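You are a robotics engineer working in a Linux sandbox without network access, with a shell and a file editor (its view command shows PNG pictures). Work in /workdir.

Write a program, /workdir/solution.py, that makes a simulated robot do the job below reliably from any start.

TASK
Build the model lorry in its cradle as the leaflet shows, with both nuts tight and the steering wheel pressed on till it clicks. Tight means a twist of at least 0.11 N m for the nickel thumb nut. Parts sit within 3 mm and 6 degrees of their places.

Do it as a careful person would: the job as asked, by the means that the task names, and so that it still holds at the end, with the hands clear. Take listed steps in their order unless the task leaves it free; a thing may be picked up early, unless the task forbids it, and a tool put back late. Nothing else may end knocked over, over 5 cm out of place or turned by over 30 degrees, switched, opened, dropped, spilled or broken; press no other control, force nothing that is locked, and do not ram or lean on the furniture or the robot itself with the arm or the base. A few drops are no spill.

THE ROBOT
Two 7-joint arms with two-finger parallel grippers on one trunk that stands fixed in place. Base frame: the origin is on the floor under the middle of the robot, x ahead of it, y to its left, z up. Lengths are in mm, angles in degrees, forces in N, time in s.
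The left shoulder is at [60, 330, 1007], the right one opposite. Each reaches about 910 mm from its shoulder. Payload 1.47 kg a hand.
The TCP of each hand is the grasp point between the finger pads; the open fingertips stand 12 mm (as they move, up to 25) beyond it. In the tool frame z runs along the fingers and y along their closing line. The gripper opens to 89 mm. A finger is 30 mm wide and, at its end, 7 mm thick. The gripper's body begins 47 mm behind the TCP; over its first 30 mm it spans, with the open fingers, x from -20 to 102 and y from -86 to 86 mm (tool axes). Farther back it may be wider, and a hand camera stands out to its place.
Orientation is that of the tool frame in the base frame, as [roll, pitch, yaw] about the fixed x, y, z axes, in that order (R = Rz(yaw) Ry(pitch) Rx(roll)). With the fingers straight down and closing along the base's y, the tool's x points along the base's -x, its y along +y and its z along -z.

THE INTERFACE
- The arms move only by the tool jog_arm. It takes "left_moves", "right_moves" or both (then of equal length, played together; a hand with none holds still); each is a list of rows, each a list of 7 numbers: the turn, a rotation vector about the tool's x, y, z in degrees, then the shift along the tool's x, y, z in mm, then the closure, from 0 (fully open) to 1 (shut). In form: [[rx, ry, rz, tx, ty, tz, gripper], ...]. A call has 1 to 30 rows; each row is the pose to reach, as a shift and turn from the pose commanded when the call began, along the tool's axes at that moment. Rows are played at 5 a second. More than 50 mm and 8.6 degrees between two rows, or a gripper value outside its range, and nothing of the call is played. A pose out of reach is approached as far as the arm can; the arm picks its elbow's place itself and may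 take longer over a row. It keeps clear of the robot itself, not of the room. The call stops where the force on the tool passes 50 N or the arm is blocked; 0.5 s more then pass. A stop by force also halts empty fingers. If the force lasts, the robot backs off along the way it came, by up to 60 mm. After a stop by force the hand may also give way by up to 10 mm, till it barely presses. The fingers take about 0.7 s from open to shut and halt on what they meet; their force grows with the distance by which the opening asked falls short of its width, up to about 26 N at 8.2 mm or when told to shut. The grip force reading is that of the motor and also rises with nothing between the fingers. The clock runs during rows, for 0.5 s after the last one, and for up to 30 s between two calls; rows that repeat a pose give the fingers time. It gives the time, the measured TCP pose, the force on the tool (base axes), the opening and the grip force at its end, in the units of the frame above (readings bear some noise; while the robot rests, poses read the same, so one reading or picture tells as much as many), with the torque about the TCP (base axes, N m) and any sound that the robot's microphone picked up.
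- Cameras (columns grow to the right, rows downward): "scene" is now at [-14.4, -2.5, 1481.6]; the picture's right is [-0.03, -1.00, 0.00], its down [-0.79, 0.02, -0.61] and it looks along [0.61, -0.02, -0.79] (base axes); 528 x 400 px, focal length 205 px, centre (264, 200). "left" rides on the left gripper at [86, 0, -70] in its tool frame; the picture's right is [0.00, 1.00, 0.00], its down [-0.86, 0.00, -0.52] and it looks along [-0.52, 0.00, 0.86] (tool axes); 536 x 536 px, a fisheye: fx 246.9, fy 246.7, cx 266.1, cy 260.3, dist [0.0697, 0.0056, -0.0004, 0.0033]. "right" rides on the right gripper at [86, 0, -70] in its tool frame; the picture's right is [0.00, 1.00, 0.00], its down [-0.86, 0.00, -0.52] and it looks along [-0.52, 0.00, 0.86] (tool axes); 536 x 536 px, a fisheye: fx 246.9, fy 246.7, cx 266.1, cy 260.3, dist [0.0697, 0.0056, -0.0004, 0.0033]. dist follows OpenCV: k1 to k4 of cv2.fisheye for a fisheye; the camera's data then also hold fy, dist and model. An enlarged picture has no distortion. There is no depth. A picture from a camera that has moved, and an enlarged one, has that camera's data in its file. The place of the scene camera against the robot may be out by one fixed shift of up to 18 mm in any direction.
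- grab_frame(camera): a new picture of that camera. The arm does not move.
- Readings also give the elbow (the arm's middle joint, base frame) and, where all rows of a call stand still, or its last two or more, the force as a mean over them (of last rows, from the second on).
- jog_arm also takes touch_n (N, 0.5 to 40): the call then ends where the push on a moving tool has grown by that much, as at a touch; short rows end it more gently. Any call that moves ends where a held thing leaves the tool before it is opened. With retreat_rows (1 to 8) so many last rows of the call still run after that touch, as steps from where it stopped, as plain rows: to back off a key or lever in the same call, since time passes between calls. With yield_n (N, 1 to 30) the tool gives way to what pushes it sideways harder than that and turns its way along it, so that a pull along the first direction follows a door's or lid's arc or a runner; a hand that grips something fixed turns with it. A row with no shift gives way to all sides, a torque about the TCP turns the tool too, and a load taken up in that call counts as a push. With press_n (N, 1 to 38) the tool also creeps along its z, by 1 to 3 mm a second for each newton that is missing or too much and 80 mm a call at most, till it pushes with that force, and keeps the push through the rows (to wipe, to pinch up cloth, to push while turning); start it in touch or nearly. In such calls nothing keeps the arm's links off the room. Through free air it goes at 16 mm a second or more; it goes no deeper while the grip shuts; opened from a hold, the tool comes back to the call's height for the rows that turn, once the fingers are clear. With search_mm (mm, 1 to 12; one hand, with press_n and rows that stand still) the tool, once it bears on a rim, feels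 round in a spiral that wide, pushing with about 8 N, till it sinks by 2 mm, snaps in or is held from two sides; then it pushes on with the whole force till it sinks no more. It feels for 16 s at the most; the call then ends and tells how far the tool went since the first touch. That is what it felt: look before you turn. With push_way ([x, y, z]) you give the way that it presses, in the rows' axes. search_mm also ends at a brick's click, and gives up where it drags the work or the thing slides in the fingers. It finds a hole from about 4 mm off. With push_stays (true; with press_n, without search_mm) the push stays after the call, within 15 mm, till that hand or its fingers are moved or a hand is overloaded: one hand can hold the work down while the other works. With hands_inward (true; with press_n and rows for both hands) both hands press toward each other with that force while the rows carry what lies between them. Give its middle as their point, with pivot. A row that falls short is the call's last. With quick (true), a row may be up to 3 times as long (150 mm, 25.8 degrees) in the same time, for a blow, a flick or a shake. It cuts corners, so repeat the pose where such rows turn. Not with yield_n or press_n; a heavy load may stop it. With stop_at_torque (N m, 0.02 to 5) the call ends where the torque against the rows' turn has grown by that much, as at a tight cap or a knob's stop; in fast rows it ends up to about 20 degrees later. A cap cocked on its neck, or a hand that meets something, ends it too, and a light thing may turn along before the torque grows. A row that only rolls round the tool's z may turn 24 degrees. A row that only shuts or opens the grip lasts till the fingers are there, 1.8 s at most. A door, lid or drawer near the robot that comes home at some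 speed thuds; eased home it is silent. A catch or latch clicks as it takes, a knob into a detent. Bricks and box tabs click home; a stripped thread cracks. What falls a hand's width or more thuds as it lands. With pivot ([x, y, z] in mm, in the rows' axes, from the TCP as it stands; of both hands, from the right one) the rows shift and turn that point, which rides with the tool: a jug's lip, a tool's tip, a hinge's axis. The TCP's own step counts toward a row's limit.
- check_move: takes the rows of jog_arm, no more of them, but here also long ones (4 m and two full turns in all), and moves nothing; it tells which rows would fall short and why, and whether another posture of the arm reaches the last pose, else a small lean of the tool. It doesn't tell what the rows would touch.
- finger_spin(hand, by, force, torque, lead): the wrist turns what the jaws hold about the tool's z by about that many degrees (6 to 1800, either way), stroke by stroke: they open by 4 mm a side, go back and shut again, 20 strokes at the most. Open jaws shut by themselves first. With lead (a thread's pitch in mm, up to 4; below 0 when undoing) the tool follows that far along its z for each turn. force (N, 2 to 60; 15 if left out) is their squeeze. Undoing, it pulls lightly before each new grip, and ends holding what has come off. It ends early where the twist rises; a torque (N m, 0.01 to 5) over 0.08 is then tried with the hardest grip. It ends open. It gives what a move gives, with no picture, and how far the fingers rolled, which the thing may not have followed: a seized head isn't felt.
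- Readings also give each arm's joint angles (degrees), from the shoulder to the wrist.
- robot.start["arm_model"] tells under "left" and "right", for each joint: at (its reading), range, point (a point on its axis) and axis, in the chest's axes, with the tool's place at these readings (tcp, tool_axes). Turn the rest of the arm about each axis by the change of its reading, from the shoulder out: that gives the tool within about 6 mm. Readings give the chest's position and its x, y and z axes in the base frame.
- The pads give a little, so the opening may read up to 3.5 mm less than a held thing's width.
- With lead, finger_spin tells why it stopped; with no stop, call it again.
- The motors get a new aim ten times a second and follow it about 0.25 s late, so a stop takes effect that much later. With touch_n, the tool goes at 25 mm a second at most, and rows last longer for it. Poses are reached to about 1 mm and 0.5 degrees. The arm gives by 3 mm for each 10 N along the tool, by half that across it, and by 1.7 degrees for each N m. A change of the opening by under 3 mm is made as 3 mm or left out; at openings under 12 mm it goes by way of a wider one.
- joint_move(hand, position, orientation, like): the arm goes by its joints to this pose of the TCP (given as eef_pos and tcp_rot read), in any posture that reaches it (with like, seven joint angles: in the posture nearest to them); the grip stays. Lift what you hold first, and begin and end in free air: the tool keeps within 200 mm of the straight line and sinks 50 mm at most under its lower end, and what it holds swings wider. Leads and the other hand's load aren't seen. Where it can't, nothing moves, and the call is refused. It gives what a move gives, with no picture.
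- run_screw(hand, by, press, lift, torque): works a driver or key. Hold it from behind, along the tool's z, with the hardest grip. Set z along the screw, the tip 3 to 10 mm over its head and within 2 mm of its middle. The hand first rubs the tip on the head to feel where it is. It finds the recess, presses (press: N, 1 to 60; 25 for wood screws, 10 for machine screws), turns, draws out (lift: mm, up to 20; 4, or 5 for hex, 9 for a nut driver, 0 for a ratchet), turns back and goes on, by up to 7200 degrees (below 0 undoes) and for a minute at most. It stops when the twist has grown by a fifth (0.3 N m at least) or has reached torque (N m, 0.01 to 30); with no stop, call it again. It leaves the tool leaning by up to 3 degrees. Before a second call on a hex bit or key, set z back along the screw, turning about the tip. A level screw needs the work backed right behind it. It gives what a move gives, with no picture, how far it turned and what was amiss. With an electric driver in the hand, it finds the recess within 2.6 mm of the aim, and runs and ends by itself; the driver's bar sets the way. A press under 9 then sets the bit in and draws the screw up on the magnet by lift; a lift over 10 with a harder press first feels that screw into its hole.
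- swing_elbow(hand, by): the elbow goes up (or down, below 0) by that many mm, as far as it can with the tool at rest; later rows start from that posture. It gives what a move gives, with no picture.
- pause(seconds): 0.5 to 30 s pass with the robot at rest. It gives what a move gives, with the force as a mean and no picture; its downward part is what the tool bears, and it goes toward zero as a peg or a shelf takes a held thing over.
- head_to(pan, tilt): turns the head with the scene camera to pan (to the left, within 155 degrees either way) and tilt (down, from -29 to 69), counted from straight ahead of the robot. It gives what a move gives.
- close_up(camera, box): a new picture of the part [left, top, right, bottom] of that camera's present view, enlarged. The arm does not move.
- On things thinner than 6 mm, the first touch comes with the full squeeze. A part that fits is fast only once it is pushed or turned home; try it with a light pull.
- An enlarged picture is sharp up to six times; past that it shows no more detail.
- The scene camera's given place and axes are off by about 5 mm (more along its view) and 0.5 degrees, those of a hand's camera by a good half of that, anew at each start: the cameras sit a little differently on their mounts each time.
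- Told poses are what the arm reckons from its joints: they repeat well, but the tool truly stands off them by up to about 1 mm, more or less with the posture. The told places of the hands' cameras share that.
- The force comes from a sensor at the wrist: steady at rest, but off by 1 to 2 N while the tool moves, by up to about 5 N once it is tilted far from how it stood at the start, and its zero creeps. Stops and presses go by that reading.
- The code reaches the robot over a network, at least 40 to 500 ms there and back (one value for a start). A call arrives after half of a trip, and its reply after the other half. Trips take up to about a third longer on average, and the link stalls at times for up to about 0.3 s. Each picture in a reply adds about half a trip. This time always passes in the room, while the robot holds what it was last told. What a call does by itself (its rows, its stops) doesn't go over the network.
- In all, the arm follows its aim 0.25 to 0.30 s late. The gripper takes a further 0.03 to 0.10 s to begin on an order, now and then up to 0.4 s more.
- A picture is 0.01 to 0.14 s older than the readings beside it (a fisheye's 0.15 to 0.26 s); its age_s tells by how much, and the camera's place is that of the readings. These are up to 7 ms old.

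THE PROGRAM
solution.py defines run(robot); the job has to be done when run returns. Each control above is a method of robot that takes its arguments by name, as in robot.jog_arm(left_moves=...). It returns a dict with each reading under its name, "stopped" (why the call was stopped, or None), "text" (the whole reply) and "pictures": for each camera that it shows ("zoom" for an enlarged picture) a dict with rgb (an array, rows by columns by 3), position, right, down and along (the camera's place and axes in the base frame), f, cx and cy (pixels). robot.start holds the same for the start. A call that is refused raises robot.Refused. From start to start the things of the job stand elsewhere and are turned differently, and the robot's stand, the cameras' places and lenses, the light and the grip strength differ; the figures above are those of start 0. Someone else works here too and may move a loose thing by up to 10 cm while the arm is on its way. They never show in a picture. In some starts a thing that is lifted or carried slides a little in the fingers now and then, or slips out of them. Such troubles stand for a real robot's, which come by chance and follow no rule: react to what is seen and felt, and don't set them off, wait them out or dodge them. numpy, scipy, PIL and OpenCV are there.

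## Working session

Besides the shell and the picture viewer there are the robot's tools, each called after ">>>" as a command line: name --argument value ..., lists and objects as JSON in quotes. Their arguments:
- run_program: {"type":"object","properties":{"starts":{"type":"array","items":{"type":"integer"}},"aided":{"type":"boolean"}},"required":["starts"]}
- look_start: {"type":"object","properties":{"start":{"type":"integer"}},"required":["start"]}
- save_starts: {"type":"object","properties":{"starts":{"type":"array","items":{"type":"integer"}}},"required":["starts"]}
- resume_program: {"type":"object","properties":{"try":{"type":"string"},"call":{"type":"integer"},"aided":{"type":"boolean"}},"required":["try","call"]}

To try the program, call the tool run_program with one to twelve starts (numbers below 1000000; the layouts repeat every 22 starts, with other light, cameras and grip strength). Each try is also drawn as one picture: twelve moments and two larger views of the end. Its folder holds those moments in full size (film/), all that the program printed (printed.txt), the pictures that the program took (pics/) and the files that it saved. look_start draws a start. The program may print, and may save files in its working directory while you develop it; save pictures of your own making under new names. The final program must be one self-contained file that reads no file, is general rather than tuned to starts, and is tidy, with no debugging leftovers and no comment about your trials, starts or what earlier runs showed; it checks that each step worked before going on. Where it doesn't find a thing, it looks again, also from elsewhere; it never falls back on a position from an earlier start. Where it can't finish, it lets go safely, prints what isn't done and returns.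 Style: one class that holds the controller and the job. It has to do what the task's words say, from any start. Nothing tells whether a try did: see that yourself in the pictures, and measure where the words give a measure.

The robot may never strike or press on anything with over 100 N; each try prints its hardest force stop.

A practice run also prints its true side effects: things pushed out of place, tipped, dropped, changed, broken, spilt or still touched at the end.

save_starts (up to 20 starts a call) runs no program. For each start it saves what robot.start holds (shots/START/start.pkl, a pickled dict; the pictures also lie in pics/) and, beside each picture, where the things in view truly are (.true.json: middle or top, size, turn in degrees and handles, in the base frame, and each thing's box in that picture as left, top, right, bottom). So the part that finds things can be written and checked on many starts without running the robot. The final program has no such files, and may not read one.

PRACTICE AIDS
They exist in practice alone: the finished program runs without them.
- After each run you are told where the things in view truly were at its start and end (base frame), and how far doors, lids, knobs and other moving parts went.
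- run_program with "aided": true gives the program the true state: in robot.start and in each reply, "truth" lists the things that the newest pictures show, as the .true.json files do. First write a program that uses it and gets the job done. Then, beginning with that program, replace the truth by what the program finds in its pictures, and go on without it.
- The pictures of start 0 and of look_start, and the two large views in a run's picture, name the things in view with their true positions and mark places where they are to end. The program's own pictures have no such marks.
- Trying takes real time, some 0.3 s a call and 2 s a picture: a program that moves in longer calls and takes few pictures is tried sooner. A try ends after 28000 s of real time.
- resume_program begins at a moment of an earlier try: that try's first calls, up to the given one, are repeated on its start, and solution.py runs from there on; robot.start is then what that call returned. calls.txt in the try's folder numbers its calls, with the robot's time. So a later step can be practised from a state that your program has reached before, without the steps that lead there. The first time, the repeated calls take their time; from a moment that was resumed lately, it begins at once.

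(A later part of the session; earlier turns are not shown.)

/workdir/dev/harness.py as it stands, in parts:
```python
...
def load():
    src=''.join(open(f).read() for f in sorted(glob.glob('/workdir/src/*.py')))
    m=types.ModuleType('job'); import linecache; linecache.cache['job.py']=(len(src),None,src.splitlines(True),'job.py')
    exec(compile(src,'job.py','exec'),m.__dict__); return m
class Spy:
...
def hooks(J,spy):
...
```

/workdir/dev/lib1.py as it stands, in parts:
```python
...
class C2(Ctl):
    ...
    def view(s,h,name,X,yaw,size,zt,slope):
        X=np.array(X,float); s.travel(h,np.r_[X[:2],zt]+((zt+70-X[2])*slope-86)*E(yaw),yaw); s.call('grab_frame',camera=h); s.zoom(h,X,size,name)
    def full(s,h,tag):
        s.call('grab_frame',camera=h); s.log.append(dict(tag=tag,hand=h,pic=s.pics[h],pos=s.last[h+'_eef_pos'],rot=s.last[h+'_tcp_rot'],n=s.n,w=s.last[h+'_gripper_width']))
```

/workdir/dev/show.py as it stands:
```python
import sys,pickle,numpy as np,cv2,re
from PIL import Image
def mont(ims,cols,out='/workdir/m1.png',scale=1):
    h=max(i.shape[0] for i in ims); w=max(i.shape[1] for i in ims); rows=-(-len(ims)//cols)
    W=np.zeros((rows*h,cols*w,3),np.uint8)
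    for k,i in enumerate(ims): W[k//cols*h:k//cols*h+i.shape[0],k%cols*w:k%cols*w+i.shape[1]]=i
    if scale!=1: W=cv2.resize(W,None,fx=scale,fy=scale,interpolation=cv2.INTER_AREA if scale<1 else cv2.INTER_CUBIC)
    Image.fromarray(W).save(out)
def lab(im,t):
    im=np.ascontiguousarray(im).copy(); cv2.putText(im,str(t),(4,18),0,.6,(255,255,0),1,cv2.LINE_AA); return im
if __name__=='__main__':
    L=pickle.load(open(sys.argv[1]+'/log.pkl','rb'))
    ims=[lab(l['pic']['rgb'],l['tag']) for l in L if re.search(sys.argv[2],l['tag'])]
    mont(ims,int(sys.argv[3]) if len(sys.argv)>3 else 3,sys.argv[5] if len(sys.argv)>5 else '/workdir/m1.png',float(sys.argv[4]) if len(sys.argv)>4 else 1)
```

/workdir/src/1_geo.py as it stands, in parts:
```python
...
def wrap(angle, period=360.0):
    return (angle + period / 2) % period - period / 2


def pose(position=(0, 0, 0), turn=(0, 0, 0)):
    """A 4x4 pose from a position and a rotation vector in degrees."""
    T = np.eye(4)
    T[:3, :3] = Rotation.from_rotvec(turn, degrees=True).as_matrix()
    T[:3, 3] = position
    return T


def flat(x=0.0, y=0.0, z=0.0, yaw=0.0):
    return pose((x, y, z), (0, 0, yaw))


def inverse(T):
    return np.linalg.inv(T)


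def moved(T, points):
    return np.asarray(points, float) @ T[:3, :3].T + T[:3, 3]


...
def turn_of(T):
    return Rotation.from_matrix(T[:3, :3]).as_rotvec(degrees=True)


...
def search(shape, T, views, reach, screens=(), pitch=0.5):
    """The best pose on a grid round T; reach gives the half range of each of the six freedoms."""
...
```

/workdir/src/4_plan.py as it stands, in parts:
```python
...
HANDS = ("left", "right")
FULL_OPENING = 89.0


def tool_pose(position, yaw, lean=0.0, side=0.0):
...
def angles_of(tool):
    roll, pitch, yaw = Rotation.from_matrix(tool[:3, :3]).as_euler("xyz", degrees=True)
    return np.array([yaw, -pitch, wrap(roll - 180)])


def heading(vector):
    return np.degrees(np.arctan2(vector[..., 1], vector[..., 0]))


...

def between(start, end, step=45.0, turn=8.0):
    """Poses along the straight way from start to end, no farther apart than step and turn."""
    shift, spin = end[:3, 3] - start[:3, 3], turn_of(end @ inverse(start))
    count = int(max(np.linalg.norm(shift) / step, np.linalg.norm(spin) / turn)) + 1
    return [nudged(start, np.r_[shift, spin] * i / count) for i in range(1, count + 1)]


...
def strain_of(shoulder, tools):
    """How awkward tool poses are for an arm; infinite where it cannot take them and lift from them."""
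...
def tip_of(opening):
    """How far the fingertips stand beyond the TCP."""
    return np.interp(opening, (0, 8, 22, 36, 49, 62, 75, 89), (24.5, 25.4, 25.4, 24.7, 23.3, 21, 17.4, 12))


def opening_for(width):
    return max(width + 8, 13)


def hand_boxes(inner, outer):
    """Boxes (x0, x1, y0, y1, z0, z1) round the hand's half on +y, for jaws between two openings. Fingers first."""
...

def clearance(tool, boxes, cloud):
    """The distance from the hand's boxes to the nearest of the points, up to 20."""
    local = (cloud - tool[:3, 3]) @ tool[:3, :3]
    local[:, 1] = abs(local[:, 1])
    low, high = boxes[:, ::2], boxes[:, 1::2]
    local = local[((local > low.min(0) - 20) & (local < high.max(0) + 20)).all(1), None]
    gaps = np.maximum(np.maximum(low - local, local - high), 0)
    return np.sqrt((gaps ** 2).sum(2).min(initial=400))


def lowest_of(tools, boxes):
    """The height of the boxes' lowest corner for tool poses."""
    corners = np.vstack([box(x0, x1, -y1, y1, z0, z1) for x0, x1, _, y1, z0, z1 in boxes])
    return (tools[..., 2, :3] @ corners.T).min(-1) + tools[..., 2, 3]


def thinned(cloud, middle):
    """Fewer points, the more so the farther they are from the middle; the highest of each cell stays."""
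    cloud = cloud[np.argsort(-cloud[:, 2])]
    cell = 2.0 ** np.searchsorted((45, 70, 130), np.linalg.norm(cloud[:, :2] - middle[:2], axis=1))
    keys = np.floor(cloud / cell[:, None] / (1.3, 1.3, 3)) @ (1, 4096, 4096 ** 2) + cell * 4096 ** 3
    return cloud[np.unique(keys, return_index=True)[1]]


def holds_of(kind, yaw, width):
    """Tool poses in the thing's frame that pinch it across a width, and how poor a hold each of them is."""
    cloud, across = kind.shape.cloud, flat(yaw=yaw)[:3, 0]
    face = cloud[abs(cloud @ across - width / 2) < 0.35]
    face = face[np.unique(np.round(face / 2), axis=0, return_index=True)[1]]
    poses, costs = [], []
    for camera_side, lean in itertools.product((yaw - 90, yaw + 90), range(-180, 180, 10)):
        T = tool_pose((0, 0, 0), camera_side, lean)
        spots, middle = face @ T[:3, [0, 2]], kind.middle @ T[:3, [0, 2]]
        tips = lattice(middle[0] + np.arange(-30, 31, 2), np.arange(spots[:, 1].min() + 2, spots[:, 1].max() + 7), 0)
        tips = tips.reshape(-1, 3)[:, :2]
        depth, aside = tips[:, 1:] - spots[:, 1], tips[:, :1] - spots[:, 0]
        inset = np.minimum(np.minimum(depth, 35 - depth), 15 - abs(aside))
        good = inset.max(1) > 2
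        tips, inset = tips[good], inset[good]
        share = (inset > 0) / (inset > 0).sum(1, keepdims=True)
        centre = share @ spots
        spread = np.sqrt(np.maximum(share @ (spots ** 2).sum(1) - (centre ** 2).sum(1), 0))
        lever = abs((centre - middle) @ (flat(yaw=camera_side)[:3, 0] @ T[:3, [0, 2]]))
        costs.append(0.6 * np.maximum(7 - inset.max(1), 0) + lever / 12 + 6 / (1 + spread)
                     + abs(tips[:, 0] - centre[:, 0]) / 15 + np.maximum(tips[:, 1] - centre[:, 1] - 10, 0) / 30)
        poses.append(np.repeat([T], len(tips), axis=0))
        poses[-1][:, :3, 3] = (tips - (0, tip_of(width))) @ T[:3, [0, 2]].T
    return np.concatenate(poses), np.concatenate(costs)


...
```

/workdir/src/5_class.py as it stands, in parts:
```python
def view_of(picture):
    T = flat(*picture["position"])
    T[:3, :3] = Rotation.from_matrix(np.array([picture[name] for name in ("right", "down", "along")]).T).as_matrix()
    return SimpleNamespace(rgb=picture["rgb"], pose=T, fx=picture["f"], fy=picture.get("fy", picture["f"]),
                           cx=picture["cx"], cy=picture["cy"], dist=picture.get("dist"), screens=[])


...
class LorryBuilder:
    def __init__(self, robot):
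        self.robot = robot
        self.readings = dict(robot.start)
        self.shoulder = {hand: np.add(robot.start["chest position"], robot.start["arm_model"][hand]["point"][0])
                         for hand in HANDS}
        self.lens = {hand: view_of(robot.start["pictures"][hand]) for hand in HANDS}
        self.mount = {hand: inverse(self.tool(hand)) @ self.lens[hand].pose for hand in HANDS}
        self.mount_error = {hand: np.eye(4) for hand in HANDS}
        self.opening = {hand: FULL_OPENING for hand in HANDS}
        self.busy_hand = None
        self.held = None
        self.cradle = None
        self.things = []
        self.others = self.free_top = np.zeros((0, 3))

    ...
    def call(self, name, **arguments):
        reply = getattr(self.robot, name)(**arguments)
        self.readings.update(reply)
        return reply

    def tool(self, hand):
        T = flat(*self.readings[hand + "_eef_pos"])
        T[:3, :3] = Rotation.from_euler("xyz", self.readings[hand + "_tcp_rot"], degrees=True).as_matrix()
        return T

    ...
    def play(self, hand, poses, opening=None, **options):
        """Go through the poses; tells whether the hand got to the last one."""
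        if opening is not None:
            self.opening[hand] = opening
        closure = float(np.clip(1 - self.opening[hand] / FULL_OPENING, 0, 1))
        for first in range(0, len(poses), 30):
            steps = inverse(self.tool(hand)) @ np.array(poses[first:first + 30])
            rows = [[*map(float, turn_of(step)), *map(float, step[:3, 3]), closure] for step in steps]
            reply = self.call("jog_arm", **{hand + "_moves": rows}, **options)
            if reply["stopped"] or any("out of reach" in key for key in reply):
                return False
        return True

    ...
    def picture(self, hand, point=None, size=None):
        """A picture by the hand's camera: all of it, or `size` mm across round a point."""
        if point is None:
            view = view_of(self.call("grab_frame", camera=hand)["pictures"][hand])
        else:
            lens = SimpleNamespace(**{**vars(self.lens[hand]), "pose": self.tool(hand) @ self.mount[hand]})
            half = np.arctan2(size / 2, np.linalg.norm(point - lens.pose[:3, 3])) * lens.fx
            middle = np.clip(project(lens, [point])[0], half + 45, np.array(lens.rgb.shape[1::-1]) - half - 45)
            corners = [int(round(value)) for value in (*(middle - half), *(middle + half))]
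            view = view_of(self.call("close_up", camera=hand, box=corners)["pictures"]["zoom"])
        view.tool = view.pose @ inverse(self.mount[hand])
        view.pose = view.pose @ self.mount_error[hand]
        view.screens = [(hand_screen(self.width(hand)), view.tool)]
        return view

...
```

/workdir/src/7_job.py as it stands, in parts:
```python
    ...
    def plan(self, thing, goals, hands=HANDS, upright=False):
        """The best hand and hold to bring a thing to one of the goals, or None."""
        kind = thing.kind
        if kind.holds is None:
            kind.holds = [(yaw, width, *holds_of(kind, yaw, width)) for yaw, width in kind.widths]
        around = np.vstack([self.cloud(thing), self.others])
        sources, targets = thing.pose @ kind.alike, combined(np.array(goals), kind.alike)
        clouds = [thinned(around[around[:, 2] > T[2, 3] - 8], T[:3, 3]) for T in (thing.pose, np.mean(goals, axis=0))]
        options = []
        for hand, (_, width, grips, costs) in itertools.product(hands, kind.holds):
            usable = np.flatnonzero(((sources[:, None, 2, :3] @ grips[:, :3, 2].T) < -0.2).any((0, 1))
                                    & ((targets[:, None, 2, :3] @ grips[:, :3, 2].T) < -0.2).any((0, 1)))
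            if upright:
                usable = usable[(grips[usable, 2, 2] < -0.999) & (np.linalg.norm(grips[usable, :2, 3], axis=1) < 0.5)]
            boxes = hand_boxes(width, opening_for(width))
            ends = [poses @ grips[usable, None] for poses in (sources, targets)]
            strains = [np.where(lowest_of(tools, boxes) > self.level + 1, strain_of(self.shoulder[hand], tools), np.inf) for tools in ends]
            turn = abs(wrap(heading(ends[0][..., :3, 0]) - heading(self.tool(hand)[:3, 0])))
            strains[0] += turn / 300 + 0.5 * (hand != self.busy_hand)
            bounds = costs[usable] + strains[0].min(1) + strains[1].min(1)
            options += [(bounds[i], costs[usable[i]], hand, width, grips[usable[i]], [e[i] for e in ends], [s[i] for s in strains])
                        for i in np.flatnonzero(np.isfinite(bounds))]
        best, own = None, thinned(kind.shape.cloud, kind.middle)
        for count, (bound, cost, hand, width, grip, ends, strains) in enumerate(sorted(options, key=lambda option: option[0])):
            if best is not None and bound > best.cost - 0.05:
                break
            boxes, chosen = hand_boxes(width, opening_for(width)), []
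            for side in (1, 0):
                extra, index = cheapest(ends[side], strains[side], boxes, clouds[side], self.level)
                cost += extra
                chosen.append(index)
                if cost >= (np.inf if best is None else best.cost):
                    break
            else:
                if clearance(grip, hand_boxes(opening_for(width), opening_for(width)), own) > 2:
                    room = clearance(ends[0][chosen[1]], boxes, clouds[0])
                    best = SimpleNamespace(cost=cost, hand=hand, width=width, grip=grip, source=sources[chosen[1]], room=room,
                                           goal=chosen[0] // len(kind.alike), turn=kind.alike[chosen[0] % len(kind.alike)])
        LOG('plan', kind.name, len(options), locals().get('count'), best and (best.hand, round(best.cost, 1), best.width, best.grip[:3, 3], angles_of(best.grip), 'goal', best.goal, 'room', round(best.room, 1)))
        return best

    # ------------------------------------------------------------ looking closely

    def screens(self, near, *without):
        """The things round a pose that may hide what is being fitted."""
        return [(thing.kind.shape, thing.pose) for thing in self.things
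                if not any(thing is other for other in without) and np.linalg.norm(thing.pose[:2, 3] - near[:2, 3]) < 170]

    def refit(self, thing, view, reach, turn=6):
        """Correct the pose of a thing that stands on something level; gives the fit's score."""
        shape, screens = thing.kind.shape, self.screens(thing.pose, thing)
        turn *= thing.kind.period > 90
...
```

```bash
cd /workdir; head -23 runs/012_start15/printed.txt | cut -c1-170
```

```text
[0, 0, 0, 0.2, 0, 0]  read [ 0.   0.1 -0.2] [-0.  0. -0.] cam [-0.   0.  -0.2] [-0. -0. -0.] off [0.1 0.9 0.1]
[0, 0, 0, 0.2, 0, 0]  read [0. 0. 0.] [-0.  0. -0.] cam [ 0. -0.  0.] [0. 0. 0.] off [0.1 0.9 0.1]
[0, 0, 0, 0.4, 0, 0]  read [ 0.9 -0.1  0.1] [-0.  0. -0.] cam [ 1.1 -0.1  0. ] [-0.  0. -0.] off [ 0.3  0.9 -0. ]
[0, 0, 0, 0.6, 0, 0]  read [-0.1  0.   0. ] [-0.  0. -0.] cam [-0.1  0.1  0. ] [ 0.  0. -0.] off [0.3 0.8 0. ]
[0, 0, 0, 0.8, 0, 0]  read [ 1.  -0.1  0. ] [-0.  0. -0.] cam [ 1.  -0.  -0.1] [-0. -0.  0.] off [ 0.3  0.7 -0.1]
[0, 0, 0, 1.2, 0, 0]  read [ 1.3 -0.  -0.1] [-0.  0. -0.] cam [1.  0.4 0.1] [ 0. -0. -0.] off [-0.   0.3  0.1]
[0, 0, 0, 1.4, 0, 0]  read [ 1.8 -0.8  0.1] [ 0.  -0.1  0. ] cam [ 2.2 -1.  -0.1] [-0. -0. -0.] off [ 0.4  0.5 -0.1]
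[0, 0, 0, 1.6, 0, 0]  read [1.1 0.5 0.1] [ 0.   0.1 -0. ] cam [1.  0.1 0.2] [ 0.  0. -0.] off [ 0.3  0.9 -0. ]
[0, 0, 0, 2.3, 0, 0]  read [ 2.4 -0.  -0.3] [ 0.  -0.1  0. ] cam [2.5 0.3 0.1] [0. 0. 0.] off [0.4 0.6 0.4]
[0, 0, 0, -0.3, 0, 0]  read [-0.1  0.   0. ] [ 0.   0.1 -0. ] cam [-0.1 -0.1 -0.1] [-0.  0.  0.] off [0.4 0.7 0.3]
[0, 0, 0, -0.6, 0, 0]  read [-0.9  0.   0.2] [-0.  0. -0.] cam [-1.2  0.1 -0.1] [-0. -0. -0.] off [ 0.1  0.7 -0. ]
[0, 0, 0, -0.9, 0, 0]  read [0.  0.  0.1] [-0.  0. -0.] cam [-0.  -0.   0.1] [ 0. -0. -0.] off [ 0.1  0.7 -0. ]
[0, 0, 0, -1.4, 0, 0]  read [-2.4 -0.3  0.1] [-0.  0. -0.] cam [-2.4 -0.2 -0.3] [-0.  0.  0.] off [ 0.1  0.6 -0.4]
[0, 0, 0, -2.7, 0, 0]  read [-2.   0.9 -0.2] [-0.  0. -0.] cam [-2.   0.8  0.2] [ 0. -0. -0.] off [0.1 0.7 0. ]
[0, 0, 0, 10.4, 0, 0]  read [ 9.7 -0.8  0. ] [ 0.  -0.1  0. ] cam [10.1 -0.7 -0.2] [-0.  -0.1  0. ] off [ 0.6  0.6 -0.2]
[0, 0, 0, 10.6, 0, 0]  read [11.1  0.1  0.2] [ 0. -0. -0.] cam [10.9 -0.1  0.4] [-0. -0. -0.] off [0.3 0.8 0. ]
[0, 0, 0, 0, 0.3, 0]  read [-0.3 -0.  -0.1] [ 0.   0.1 -0. ] cam [-0.2 -0.  -0. ] [ 0.  0. -0.] off [0.4 0.8 0.1]
[0, 0, 0, 0, 0.7, 0]  read [ 0.   1.  -0.1] [-0.  0. -0.] cam [-0.2  1.2  0. ] [ 0.  0. -0.] off [0.2 0.6 0.2]
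[0, 0, 0, 0, 1.4, 0]  read [-0.2  1.2  0.1] [-0.  0. -0.] cam [-0.2  1.3 -0.2] [-0. -0.  0.] off [ 0.2  0.5 -0.1]
[0, 0, 0, 0, -1.4, 0]  read [ 0.1 -0.8  0. ] [-0.  0. -0.] cam [-0.  -1.1  0.1] [-0. -0.  0.] off [ 0.1  0.8 -0. ]
[0, 0, 0, 0, 0, 0.3]  read [0.  0.  0.1] [-0.  0. -0.] cam [ 0.   0.1 -0. ] [ 0. -0.  0.] off [ 0.1  0.7 -0.1]
[0, 0, 0, 0, 0, 0.7]  read [ 0.  -0.3  1.1] [-0.  0. -0.] cam [ 0.1 -0.   1.2] [ 0.  0. -0.] off [ 0.2  0.4 -0.1]
[0, 0, 0, 0, 0, 1.4]  read [0. 0. 1.] [-0.  0. -0.] cam [ 0.  -0.1  1. ] [-0.  0. -0.] off [ 0.2  0.5 -0.1]
```

```bash
cd /workdir; cat > solution.py <<'E'
import sys; sys.path.insert(0,'/workdir/dev')
import harness, numpy as np, pickle
def run(robot):
    J=harness.load(); spy=harness.Spy(robot); harness.hooks(J,spy); b=J.LorryBuilder(spy)
    h='right'; out=[]
    def rec(tag): out.append((tag,b.readings[h+'_eef_pos'],b.readings[h+'_tcp_rot'],b.readings[h+'_joint angles']))
    rec('start')
    b.call('jog_arm',right_moves=[[0,0,7.5*i,0,0,0,0] for i in (1,2,3,4)]); rec('turn')
    for i in range(60): b.call('jog_arm',right_moves=[[0,0,0,.25,0,0,0]]); rec('x')
    for i in range(20): b.call('jog_arm',right_moves=[[0,0,0,0,0,.25,0]]); rec('z')
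    for i in range(20): b.call('jog_arm',right_moves=[[.125,0,0,0,0,0,0]]); rec('rx')
    for i in range(12): b.call('jog_arm',right_moves=[[0,0,.125,0,0,0,0]]); rec('rz')
    for i in range(8):
        b.call('joint_move',hand=h,position=[400+.3*i,-200.,1050.],orientation=[180,0,150+.1*i]); rec('jm')
    pickle.dump(out,open('out.pkl','wb'))
E
```

```text
(no output)
```

>>> run_program --starts '[15]'

```text
start 15: the program ran to its end; ended at 95 s after 121 calls; force stops 0; side effects: none; picture: runs/013_start15/film.png
truly, at the start (base frame, mm): wheel set middle [360.0, 145.0, 759.0], turned -16.0 degrees; wheel set middle [291.0, 273.0, 759.0], turned 95.0 degrees; wheel set middle [370.0, -102.0, 759.0], turned 22.0 degrees; lorry chassis middle [280.0, 3.0, 767.0], turned -83.0 degrees; brass radiator middle [528.0, 190.0, 757.0], turned -17.0 degrees; teal bonnet middle [456.0, 267.0, 755.0], turned 176.0 degrees; red seat middle [531.0, 251.0, 753.0], turned 162.0 degrees; cream cab middle [479.0, 171.0, 769.0], turned -174.0 degrees; teal cab roof middle [544.0, -72.0, 747.0], turned 5.0 degrees; load bed middle [318.0, -227.0, 753.0], turned 15.0 degrees; side board middle [416.0, -225.0, 758.0], turned -88.0 degrees; side board middle [452.0, -224.0, 758.0], turned -88.0 degrees; end board middle [488.0, -222.0, 758.0], turned -88.0 degrees; end board middle [524.0, -221.0, 758.0], turned -88.0 degrees; steering wheel middle [566.0, 96.0, 744.0], turned -61.0 degrees; nickel thumb nut middle [614.0, -277.0, 745.0], turned 58.0 degrees
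truly, at the end (base frame, mm): wheel set middle [360.0, 145.0, 759.0], turned -16.0 degrees; wheel set middle [291.0, 273.0, 759.0], turned 95.0 degrees; wheel set middle [370.0, -102.0, 759.0], turned 22.0 degrees; lorry chassis middle [280.0, 3.0, 767.0], turned -83.0 degrees; brass radiator middle [528.0, 190.0, 757.0], turned -17.0 degrees; teal bonnet middle [456.0, 267.0, 755.0], turned 176.0 degrees; red seat middle [531.0, 251.0, 753.0], turned 162.0 degrees; cream cab middle [479.0, 171.0, 769.0], turned -174.0 degrees; teal cab roof middle [544.0, -72.0, 747.0], turned 5.0 degrees; load bed middle [318.0, -227.0, 753.0], turned 15.0 degrees; side board middle [416.0, -225.0, 758.0], turned -88.0 degrees; side board middle [452.0, -224.0, 758.0], turned -88.0 degrees; end board middle [488.0, -222.0, 758.0], turned -88.0 degrees; end board middle [524.0, -221.0, 758.0], turned -88.0 degrees; steering wheel middle [566.0, 96.0, 744.0], turned -61.0 degrees; nickel thumb nut middle [614.0, -277.0, 745.0], turned 58.0 degrees
```

```bash
cd /workdir; python3 -c "
import pickle
o=pickle.load(open('runs/013_start15/out.pkl','rb'))
last=None
for i,(t,p,r,j) in enumerate(o):
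    if last is None or max(abs(a-b) for a,b in zip(p+r,last))>.25 or t=='jm': print(i,t,p,r)
    last=p+r
"
```

```text
0 start [409.2, -216.6, 1067.1] [-179.9, 0.0, -180.0]
1 turn [409.3, -216.7, 1067.2] [-179.9, 0.1, 149.8]
4 x [408.2, -216.5, 1067.2] [-179.9, 0.1, 150.0]
9 x [407.4, -215.3, 1067.1] [-179.9, 0.1, 150.0]
15 x [406.3, -215.7, 1067.4] [-179.9, 0.1, 150.0]
21 x [405.4, -214.4, 1067.0] [-179.9, 0.1, 150.0]
26 x [404.2, -214.4, 1067.4] [-179.9, 0.1, 150.0]
32 x [403.6, -213.4, 1067.2] [-179.9, 0.1, 150.0]
37 x [402.7, -212.9, 1067.1] [-179.9, 0.1, 150.0]
43 x [401.5, -211.9, 1067.3] [-179.9, 0.1, 150.0]
48 x [400.7, -211.7, 1067.3] [-180.0, 0.1, 150.0]
54 x [399.7, -211.7, 1067.1] [-179.9, 0.1, 150.0]
56 x [399.6, -210.9, 1067.1] [-179.9, 0.1, 150.0]
60 x [398.6, -210.8, 1067.1] [-179.9, 0.1, 150.0]
64 z [398.7, -210.9, 1066.2] [-179.9, 0.1, 150.0]
69 z [398.7, -210.6, 1065.0] [-179.9, 0.1, 150.0]
74 z [398.7, -210.7, 1064.2] [-179.9, 0.1, 150.0]
79 z [398.6, -210.7, 1063.2] [-179.9, 0.1, 150.0]
85 rx [398.6, -210.4, 1063.4] [-179.5, 0.3, 150.0]
88 rx [398.7, -210.4, 1063.3] [-179.3, -0.2, 150.0]
89 rx [398.7, -210.2, 1063.3] [-178.8, 0.1, 150.0]
94 rx [398.8, -210.6, 1063.2] [-178.4, 0.3, 150.0]
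98 rx [398.8, -210.6, 1063.3] [-177.7, 0.0, 150.0]
105 rz [398.8, -210.6, 1063.2] [-177.7, 0.0, 149.5]
109 rz [398.8, -210.6, 1063.2] [-177.7, 0.0, 149.0]
113 rz [398.8, -210.6, 1063.2] [-177.7, 0.0, 148.5]
114 jm [400.0, -199.9, 1050.1] [-179.9, 0.0, 149.8]
115 jm [400.0, -200.3, 1050.3] [180.0, 0.0, 150.3]
116 jm [400.2, -200.4, 1050.1] [-180.0, 0.0, 150.2]
117 jm [401.0, -200.2, 1050.3] [-180.0, 0.0, 150.2]
118 jm [401.0, -200.2, 1050.1] [180.0, 0.1, 150.3]
119 jm [401.8, -200.5, 1049.9] [180.0, 0.0, 150.2]
120 jm [401.3, -200.3, 1049.9] [-180.0, 0.0, 150.7]
121 jm [402.2, -200.2, 1049.9] [-180.0, 0.0, 150.7]
```

```bash
cd /workdir; cat > dev/dbg.py <<'E'
import sys,glob,re,cv2,numpy as np
sys.path.insert(0,'/workdir/dev')
from show import mont
run=glob.glob('/workdir/runs/%s*'%sys.argv[1])[0]
fs=[f for f in sorted(glob.glob(run+'/dbg/*.jpg')) if re.search(sys.argv[2],f.split('/')[-1])]
print([f.split('/')[-1][:-4] for f in fs])
cols=int(sys.argv[3]) if len(sys.argv)>3 else 3
mont([cv2.imread(f)[...,::-1] for f in fs],cols,scale=float(sys.argv[4]) if len(sys.argv)>4 else 1)
E
ls runs/011_start15/dbg | tr '\n' ' ' | cut -c1-1500; python3 dev/dbg.py 011 '^(107_refit|112_hand|115_pl|186_hand|191_pl|209_pl)' 3 0.9
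```

```text
036_cal.jpg 039_cal.jpg 042_cal.jpg 045_cal.jpg 055_cal.jpg 058_cal.jpg 061_cal.jpg 064_cal.jpg 072_refit_wheel_set.jpg 080_hand_wheel_set.jpg 080_lorry.jpg 083_hand_wheel_set.jpg 083_lorry.jpg 086_hand_wheel_set.jpg 086_lorry.jpg 089_hand_wheel_set.jpg 089_lorry.jpg 094_placed_wheel_set.jpg 099_refit_wheel_set.jpg 107_hand_wheel_set.jpg 107_lorry.jpg 112_placed_wheel_set.jpg 115_refit_wheel_set.jpg 123_hand_wheel_set.jpg 123_lorry.jpg 126_hand_wheel_set.jpg 126_lorry.jpg 129_hand_wheel_set.jpg 129_lorry.jpg 132_hand_wheel_set.jpg 132_lorry.jpg 137_placed_wheel_set.jpg 140_refit_chassis.jpg 148_hand_chassis.jpg 148_lorry.jpg 153_placed_chassis.jpg 156_refit_load_bed.jpg 164_hand_load_bed.jpg 164_lorry.jpg 169_placed_load_bed.jpg 172_refit_nut.jpg 180_hand_nut.jpg 180_lorry.jpg 183_hand_nut.jpg 183_lorry.jpg 186_hand_nut.jpg 186_lorry.jpg 193_placed_nut.jpg 196_refit_nut.jpg 204_hand_nut.jpg 204_lorry.jpg 211_placed_nut.jpg 214_refit_end_board.jpg 222_hand_end_board.jpg 222_lorry.jpg 225_hand_end_board.jpg 225_lorry.jpg 228_hand_end_board.jpg 228_lorry.jpg 231_hand_end_board.jpg 231_lorry.jpg 236_placed_end_board.jpg 239_refit_end_board.jpg 247_hand_end_board.jpg 247_lorry.jpg 250_hand_end_board.jpg 250_lorry.jpg 255_placed_end_board.jpg 258_refit_side_board.jpg 266_hand_side_board.jpg 266_lorry.jpg 269_hand_side_board.jpg 269_lorry.jpg 272_hand_side_board.jpg 272_lorry.jpg 275_hand_side_board.jpg 275_lorry.jpg 280_placed_side_board.jpg 283_refit_side_board.jpg 291_hand_side_b
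['186_hand_nut']
```

View /workdir/m1.png

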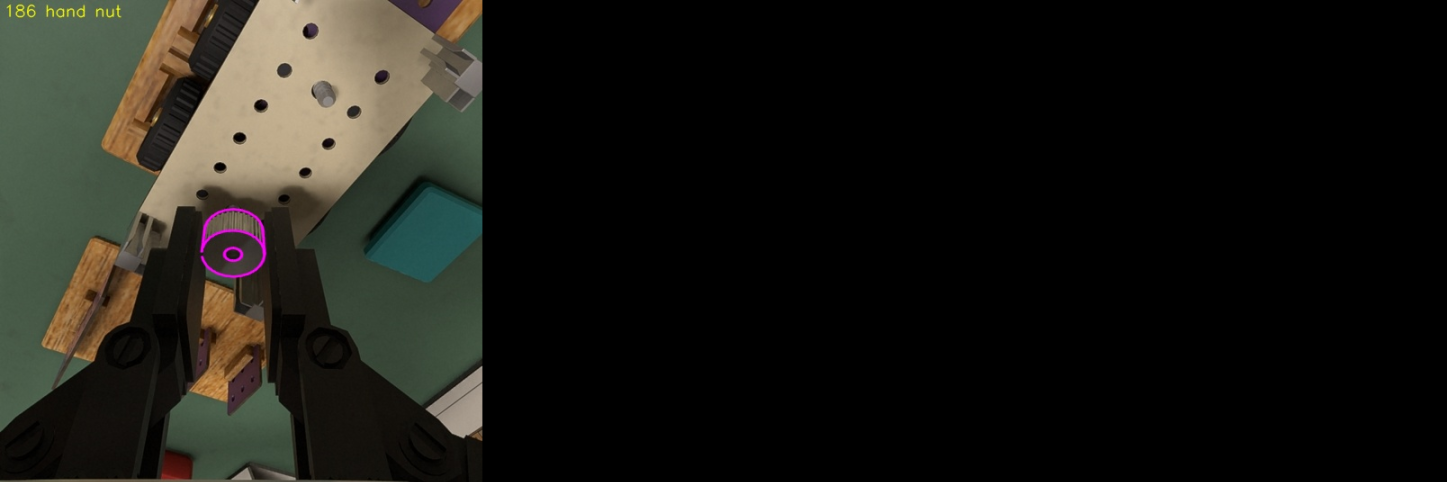

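```bash
cd /workdir; python3 dev/dbg.py 011 '^(099_refit|107_hand|112_pl|193_pl|211_pl|231_lorry)' 3 0.9
```

```text
['099_refit_wheel_set', '107_hand_wheel_set', '112_placed_wheel_set', '193_placed_nut', '211_placed_nut', '231_lorry']
```

View /workdir/m1.png

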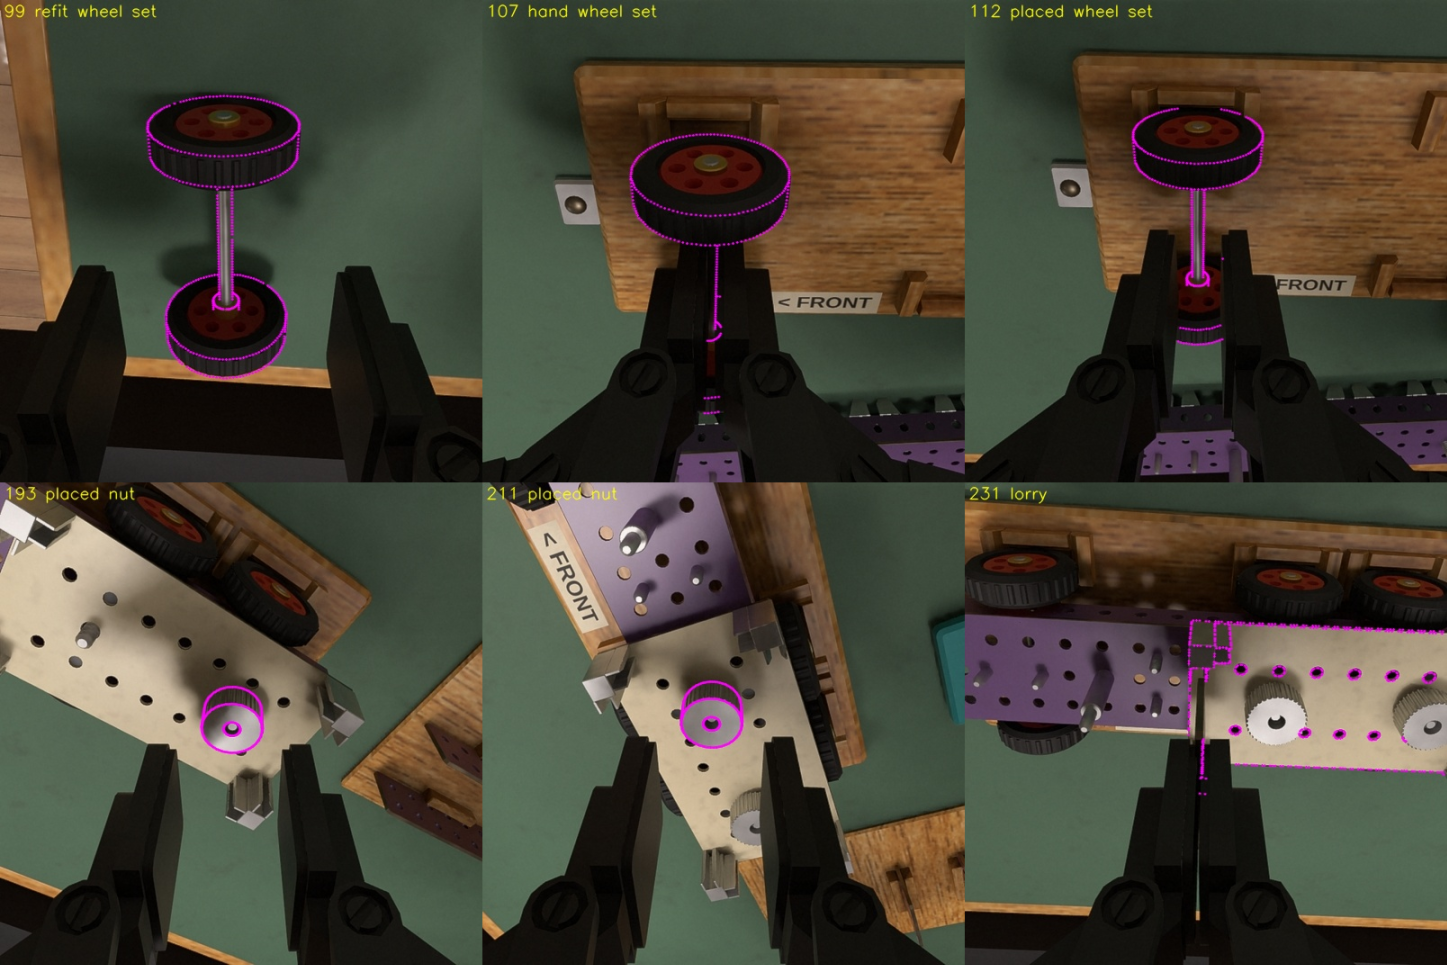

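```bash
cd /workdir
cat > /tmp/a.py <<'E'
import sys,json,re,glob,pickle,numpy as np
sys.path.insert(0,'dev'); import harness; J=harness.load()
o=[]
for s in range(22):
  st=pickle.load(open(f'shots/{s}/start.pkl','rb'))
  for h in ('left','right'):
    p=st['pictures'][h]; T=J.flat(*st[h+'_eef_pos']); T[:3,:3]=J.Rotation.from_euler('xyz',st[h+'_tcp_rot'],degrees=True).as_matrix()
    M=J.inverse(T)@J.view_of(p).pose; o.append([*M[:3,3],np.degrees(np.arctan2(-M[0,2],M[2,2])),np.degrees(M[1,2]),np.degrees(M[0,0])])
o=np.array(o); print(o.mean(0),o.std(0))
E
python3 /tmp/a.py; awk '/^[0-9]+ [0-9]+\/[0-9]+ /{split($2,a,"/"); d=a[1]-p; p=a[1]; k=$3; if(pl)k="plan+"k; if(ft)k="fit+"k; s[k]+=d; n[k]++; pl=0; ft=0} /^plan/{pl=1} /^   /{ft=1} END{for(k in s)print k,n[k],s[k]}' runs/011_start15/log.txt
```

```text
[ 86.29  -0.06 -70.24  31.13   0.01   0.03] [0.61 0.66 0.49 0.05 0.06 0.07]
jog_a 247 191
finge 4 153
fit+plan+jog_a 33 163
fit+jog_a 56 78
plan+jog_a 1 22
```

```bash
cd /workdir; python3 - <<'E'
import re
def sub(f,a,b,n=1):
    s=open(f).read(); assert s.count(a)>=1,(f,a); open(f,'w').write(s.replace(a,b) if n==0 else s.replace(a,b,n))
def cut(f,start,end,new):
    s=open(f).read(); i=s.index(start); j=s.index(end,i) if end else len(s); open(f,'w').write(s[:i]+new+s[j:])
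P='src/4_plan.py'
sub(P,'FULL_OPENING = 89.0\n','FULL_OPENING = 89.0\nCAMERA_MOUNT = pose((86.3, 0, -70.2), (0, -31.13, 0)) @ flat(yaw=90)\n')
sub(P,'step=45.0, turn=8.0','step=45.0, turn=7.5')
cut(P,'def clearance(','def lowest_of','''def gaps_to(tools, boxes, points):
    """The distances of points from the hand's boxes; either the tool poses or the points may be many."""
    local = np.einsum("...i,...ij->...j", points - tools[..., :3, 3], tools[..., :3, :3])[..., None, :]
    local[..., 1] = abs(local[..., 1])
    gaps = np.maximum(np.maximum(boxes[:, ::2] - local, local - boxes[:, 1::2]), 0)
    return np.sqrt(np.einsum("...i,...i", gaps, gaps).min(-1))


def nearest_to(tool, boxes, cloud):
    """The distance from the hand's boxes to the nearest of the points, up to 20, and that point."""
    local = (cloud - tool[:3, 3]) @ tool[:3, :3]
    local[:, 1] = abs(local[:, 1])
    near = cloud[((local > boxes[:, ::2].min(0) - 20) & (local < boxes[:, 1::2].max(0) + 20)).all(1)]
    gaps = gaps_to(tool, boxes, near)
    return (min(gaps.min(), 20), near[gaps.argmin()]) if len(near) else (20, None)


def clearance(tool, boxes, cloud):
    return nearest_to(tool, boxes, cloud)[0]


''')
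cut(P,'    return np.concatenate(poses), np.concatenate(costs)',None,'''    poses, costs = np.concatenate(poses), np.concatenate(costs)
    return poses[costs < costs.min() + 5], costs[costs < costs.min() + 5]


def cheapest(costs, sides, limit):
    """The hold whose cost, with the strain and crowding on each side, is least and under the limit.

    A side is (tool poses by hold and choice, strains, room so far, boxes, cloud). Each point found to be
    in the way of one candidate is tried on all the others. Gives the cost, the hold and its choices.
    """
    while True:
        burdens = [np.where(room > 1.4, strains + np.maximum(6 / np.maximum(room, 1) - 0.5, 0), np.inf)
                   for _, strains, room, _, _ in sides]
        totals = costs + sum(burden.min(1) for burden in burdens)
        hold = totals.argmin()
        if totals[hold] >= limit:
            return None
        choices, settled = [burden[hold].argmin() for burden in burdens], True
        for (tools, _, room, boxes, cloud), choice, burden in zip(sides, choices, burdens):
            gap, point = nearest_to(tools[hold, choice], boxes, cloud)
            if gap < 0.97 * min(room[hold, choice], 12):
                alive = (totals - burden.min(1).clip(max=1e6))[:, None] + burden < limit
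                room[alive] = np.minimum(room[alive], gaps_to(tools[alive], boxes, point))
                settled = False
        if settled:
            return totals[hold], hold, choices
''')
C='src/5_class.py'
sub(C,'''        self.shoulder = {''','''        self.offset = {hand: np.zeros(3) for hand in HANDS}
        self.shoulder = {''')
sub(C,'''        self.mount = {hand: inverse(self.tool(hand)) @ self.lens[hand].pose for hand in HANDS}\n''','')
sub(C,'''T = flat(*self.readings[hand + "_eef_pos"])''','''T = flat(*self.readings[hand + "_eef_pos"] + self.offset[hand])''')
sub(C,'self.mount[hand]','CAMERA_MOUNT',0)
sub(C,'''        view.pose = view.pose @ self.mount_error''','''        self.offset[hand] = view.tool[:3, 3] - self.readings[hand + "_eef_pos"]
        view.pose = view.pose @ self.mount_error''')
sub(C,'''        """Go through the poses; tells whether the hand got to the last one."""''','''        """Go through the poses, in the arm's steps of 1 mm and half a degree; tells whether it got to the last."""''')
sub(C,'''            steps = inverse(self.tool(hand)) @ np.array(poses[first:first + 30])
            rows = [[*map(float, turn_of(step)), *map(float, step[:3, 3]), closure] for step in steps]
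''','''            now = self.tool(hand)
            steps = [(np.round(2 * turn_of(T @ inverse(now))) / 2, np.round(T[:3, 3] - now[:3, 3])) for T in poses[first:first + 30]]
            rows = [[*np.ravel(step @ now[:3, :3]).tolist(), closure] for step in steps]
''')
Jb='src/7_job.py'
cut(Jb,'        options = []\n','    # ------------------------------------------------------------ looking closely','''        best, own = None, thinned(kind.shape.cloud, kind.middle)
        for hand, (_, width, grips, costs) in itertools.product(hands, kind.holds):
            usable = np.logical_and(*(((poses[:, 2, :3] @ grips[:, :3, 2].T) < -0.2).any(0) for poses in (sources, targets)))
            if upright:
                usable &= (grips[:, 2, 2] < -0.999) & (np.linalg.norm(grips[:, :2, 3], axis=1) < 0.5)
            grips, costs = grips[usable], costs[usable] + 0.5 * (hand != self.busy_hand)
            boxes, wide = hand_boxes(width, opening_for(width)), hand_boxes(opening_for(width), opening_for(width))
            ends = [poses @ grips[:, None] for poses in (sources, targets)]
            rooms = [np.minimum(3 * (lowest_of(tools, boxes) - self.level) - 1.5, 20) for tools in ends]
            strains = [np.where(room > 1.4, strain_of(self.shoulder[hand], tools), np.inf) for tools, room in zip(ends, rooms)]
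            strains[0] += abs(wrap(heading(ends[0][..., :3, 0]) - heading(self.tool(hand)[:3, 0]))) / 300
            bounds = costs + strains[0].min(1) + strains[1].min(1)
            for batch in np.array_split(np.argsort(bounds), len(bounds) // 500 + 1):
                limit = 30 if best is None else best.cost - 0.05
                if not (bounds[batch] < limit).any():
                    break
                sides = [(tools[batch], strain[batch], room[batch], boxes, cloud)
                         for tools, strain, room, cloud in zip(ends, strains, rooms, clouds)]
                sides.append((grips[batch, None], 0, np.full((len(batch), 1), 3.5), wide, own))
                found = cheapest(costs[batch], sides, limit)
                if found is not None:
                    cost, hold, (source, target, _) = found
                    grip, (goal, turn) = grips[batch[hold]], divmod(target, len(kind.alike))
                    best = SimpleNamespace(cost=cost, hand=hand, width=width, grip=grip, source=sources[source], goal=goal,
                                           turn=kind.alike[turn], room=clearance(sources[source] @ grip, boxes, clouds[0]))
        LOG('plan', kind.name, best and (best.hand, 'c%.1f w%d' % (best.cost, best.width), 'tip', moved(best.grip, (0, 0, tip_of(best.width))), angles_of(best.grip), 'goal %d room %.1f' % (best.goal, best.room)))
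        return best

''')
E
python3 -c "
import sys; sys.path.insert(0,'dev'); import harness; J=harness.load(); print(J.CAMERA_MOUNT, J.turn_of(J.CAMERA_MOUNT))"; cat dev/col0.py | head -12; time python3 dev/plan0.py 15 7 6 5
```

```text
[[  0.    -0.86  -0.52  86.3 ]
 [  1.     0.     0.     0.  ]
 [  0.    -0.52   0.86 -70.2 ]
 [  0.     0.     0.     1.  ]] [-24.39 -24.39  87.58]
import sys; sys.path.insert(0,'/workdir/dev')
import harness,pickle,numpy as np,cv2
from ortho0 import truth
from show import mont,lab
J=harness.load()
K={'wheel set':J.WHEEL_SET,'lorry chassis':J.CHASSIS,'brass radiator':J.RADIATOR,'teal bonnet':J.BONNET,'red seat':J.SEAT,'cream cab':J.CAB,'teal cab roof':J.ROOF,'load bed':J.BED,'side board':J.SIDE_BOARD,'end board':J.END_BOARD,'steering wheel':J.STEERING_WHEEL,'nickel thumb nut':J.NUT}
def things(s): return [(K[t['name']],J.flat(*t['centre'][:2],744 if 'board' in t['name'] else 740,t['yaw']+180)) for t in truth(s) if t['name'] in K]
def sil(sh,T,v):
    m=np.zeros(v.rgb.shape[:2],np.uint8)
    for so in sh.solids: cv2.fillConvexPoly(m,cv2.convexHull(np.round(J.project(v,J.moved(T,so))).astype(np.int32)),1)
    return m
if __name__=='__main__':
15 wheel l c2.6 w4 lean0 tip(0,0,12.2) r20 3.4s | wheel r c2.4 w4 lean0 tip(0,0,12.2) r20 1.8s | wheel r c3.6 w4 lean0 tip(0,0,13.2) r3 1.3s | chass r c3.6 w44 lean0 tip(16,0,15.0) r20 1.6s | load  l c5.1 w58 lean0 tip(0,0,5.0) r20 0.5s | nut r c5.4 w19 lean0 tip(0,0,3.8) r20 0.0s | nut r c4.9 w19 lean0 tip(0,0,3.8) r13 0.0s | end b r c2.7 w1 lean0 tip(0,0,21.0) r13 0.8s | end b r c2.7 w1 lean0 tip(0,0,21.0) r13 0.4s | side  r c2.1 w1 lean0 tip(0,0,20.0) r12 1.4s | side  r c2.1 w1 lean0 tip(0,0,20.0) r12 0.4s | seat l c5.4 w32 lean0 tip(10,0,5.2) r7 0.2s | bonne l c2.5 w32 lean0 tip(0,0,15.7) r17 0.7s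 | radia l c5.5 w36 lean0 tip(12,0,15.9) r6 0.8s | steer l c7.6 w19 lean0 tip(4,0,2.1) r9 0.3s | cab l c2.5 w48 lean0 tip(0,0,48.0) r20 1.7s | roof l c5.1 w52 lean0 tip(-2,0,5.2) r11 0.4s
7 wheel l c2.9 w4 lean0 tip(0,0,12.2) r20 3.1s | wheel l c2.4 w4 lean0 tip(0,0,12.2) r20 1.8s | wheel l c2.4 w4 lean0 tip(0,0,12.2) r20 1.4s | chass l c3.8 w44 lean0 tip(16,0,15.0) r20 0.2s | load  l c9.9 w58 lean20 tip(-6,0,7.6) r20 0.3s | nut l c5.2 w19 lean0 tip(0,0,3.8) r20 0.0s | nut l c4.9 w19 lean0 tip(0,0,3.8) r20 0.0s | end b l c10.5 w1 lean30 tip(-3,0,24.0) r8 0.5s | end b l c11.7 w1 lean40 tip(9,0,27.5) r9 0.4s | side  l c8.2 w1 lean20 tip(1,0,22.9) r9 0.6s | side  l c9.2 w1 lean30 tip(6,0,23.1) r7 0.4s | seat l c4.5 w32 lean0 tip(8,0,5.2) r4 0.1s | bonne l c2.3 w32 lean0 tip(0,0,15.7) r20 0.5s | radia l c4.1 w36 lean0 tip(-12,0,5.9) r12 0.4s | steer l c10.4 w19 lean0 tip(4,0,1.1) r2 0.3s | cab l c3.6 w40 lean0 tip(0,-12,51.0) r8 1.0s | roof l c8.9 w44 lean-10 tip(0,10,6.3) r6 0.3s
6 wheel l c2.5 w4 lean0 tip(0,0,12.2) r20 3.0s | wheel l c2.7 w4 lean0 tip(0,0,12.2) r20 1.9s | wheel l c3.4 w4 lean0 tip(0,0,12.2) r20 1.3s | chass l c11.2 w44 lean10 tip(30,0,16.9) r1 0.3s | load  r c5.5 w58 lean0 tip(0,0,5.0) r20 0.2s | nut NONE 0.0s | nut r c4.9 w19 lean0 tip(0,0,2.8) r7 0.0s | end b r c2.7 w1 lean0 tip(0,0,21.0) r12 0.6s | end b r c3.4 w1 lean0 tip(0,0,21.0) r12 0.3s | side  r c2.1 w1 lean0 tip(0,0,20.0) r11 0.6s | side  r c2.1 w1 lean0 tip(0,0,20.0) r11 0.4s | seat l c4.8 w32 lean0 tip(8,0,5.2) r7 0.1s | bonne l c3.1 w32 lean0 tip(0,0,15.7) r15 0.4s | radia l c4.6 w36 lean0 tip(-12,0,5.9) r20 0.4s | steer r c9.7 w19 lean0 tip(4,0,2.1) r5 0.3s | cab l c3.3 w48 lean0 tip(0,0,14.0) r20 0.8s | roof l c9.9 w52 lean20 tip(11,0,7.8) r7 0.2s
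5 wheel r c2.9 w4 lean0 tip(0,0,12.2) r20 2.9s | wheel r c2.5 w4 lean0 tip(0,0,12.2) r20 1.7s | wheel r c2.4 w4 lean0 tip(0,0,12.2) r20 1.2s | chass r c4.5 w44 lean0 tip(14,0,16.0) r20 0.2s | load  r c4.8 w58 lean0 tip(0,0,5.0) r20 0.3s | nut r c4.8 w19 lean0 tip(0,0,3.8) r20 0.0s | nut r c4.7 w19 lean0 tip(0,0,3.8) r20 0.0s | end b r c2.8 w1 lean0 tip(0,0,21.0) r13 0.5s | end b r c2.8 w1 lean0 tip(0,0,21.0) r13 0.3s | side  r c2.2 w1 lean0 tip(0,0,20.0) r12 0.6s | side  r c2.2 w1 lean0 tip(0,0,20.0) r12 0.4s | seat NONE 0.1s | bonne r c3.6 w32 lean0 tip(-6,0,15.7) r6 0.5s | radia r c5.1 w36 lean0 tip(-12,0,5.9) r20 0.4s | steer r c7.6 w19 lean0 tip(4,0,2.1) r20 0.3s | cab r c2.4 w48 lean0 tip(0,0,48.0) r20 0.8s | roof r c4.7 w52 lean0 tip(0,0,5.1) r20 0.3s
real	0m49.535s
user	0m58.014s
sys	0m5.133s
```

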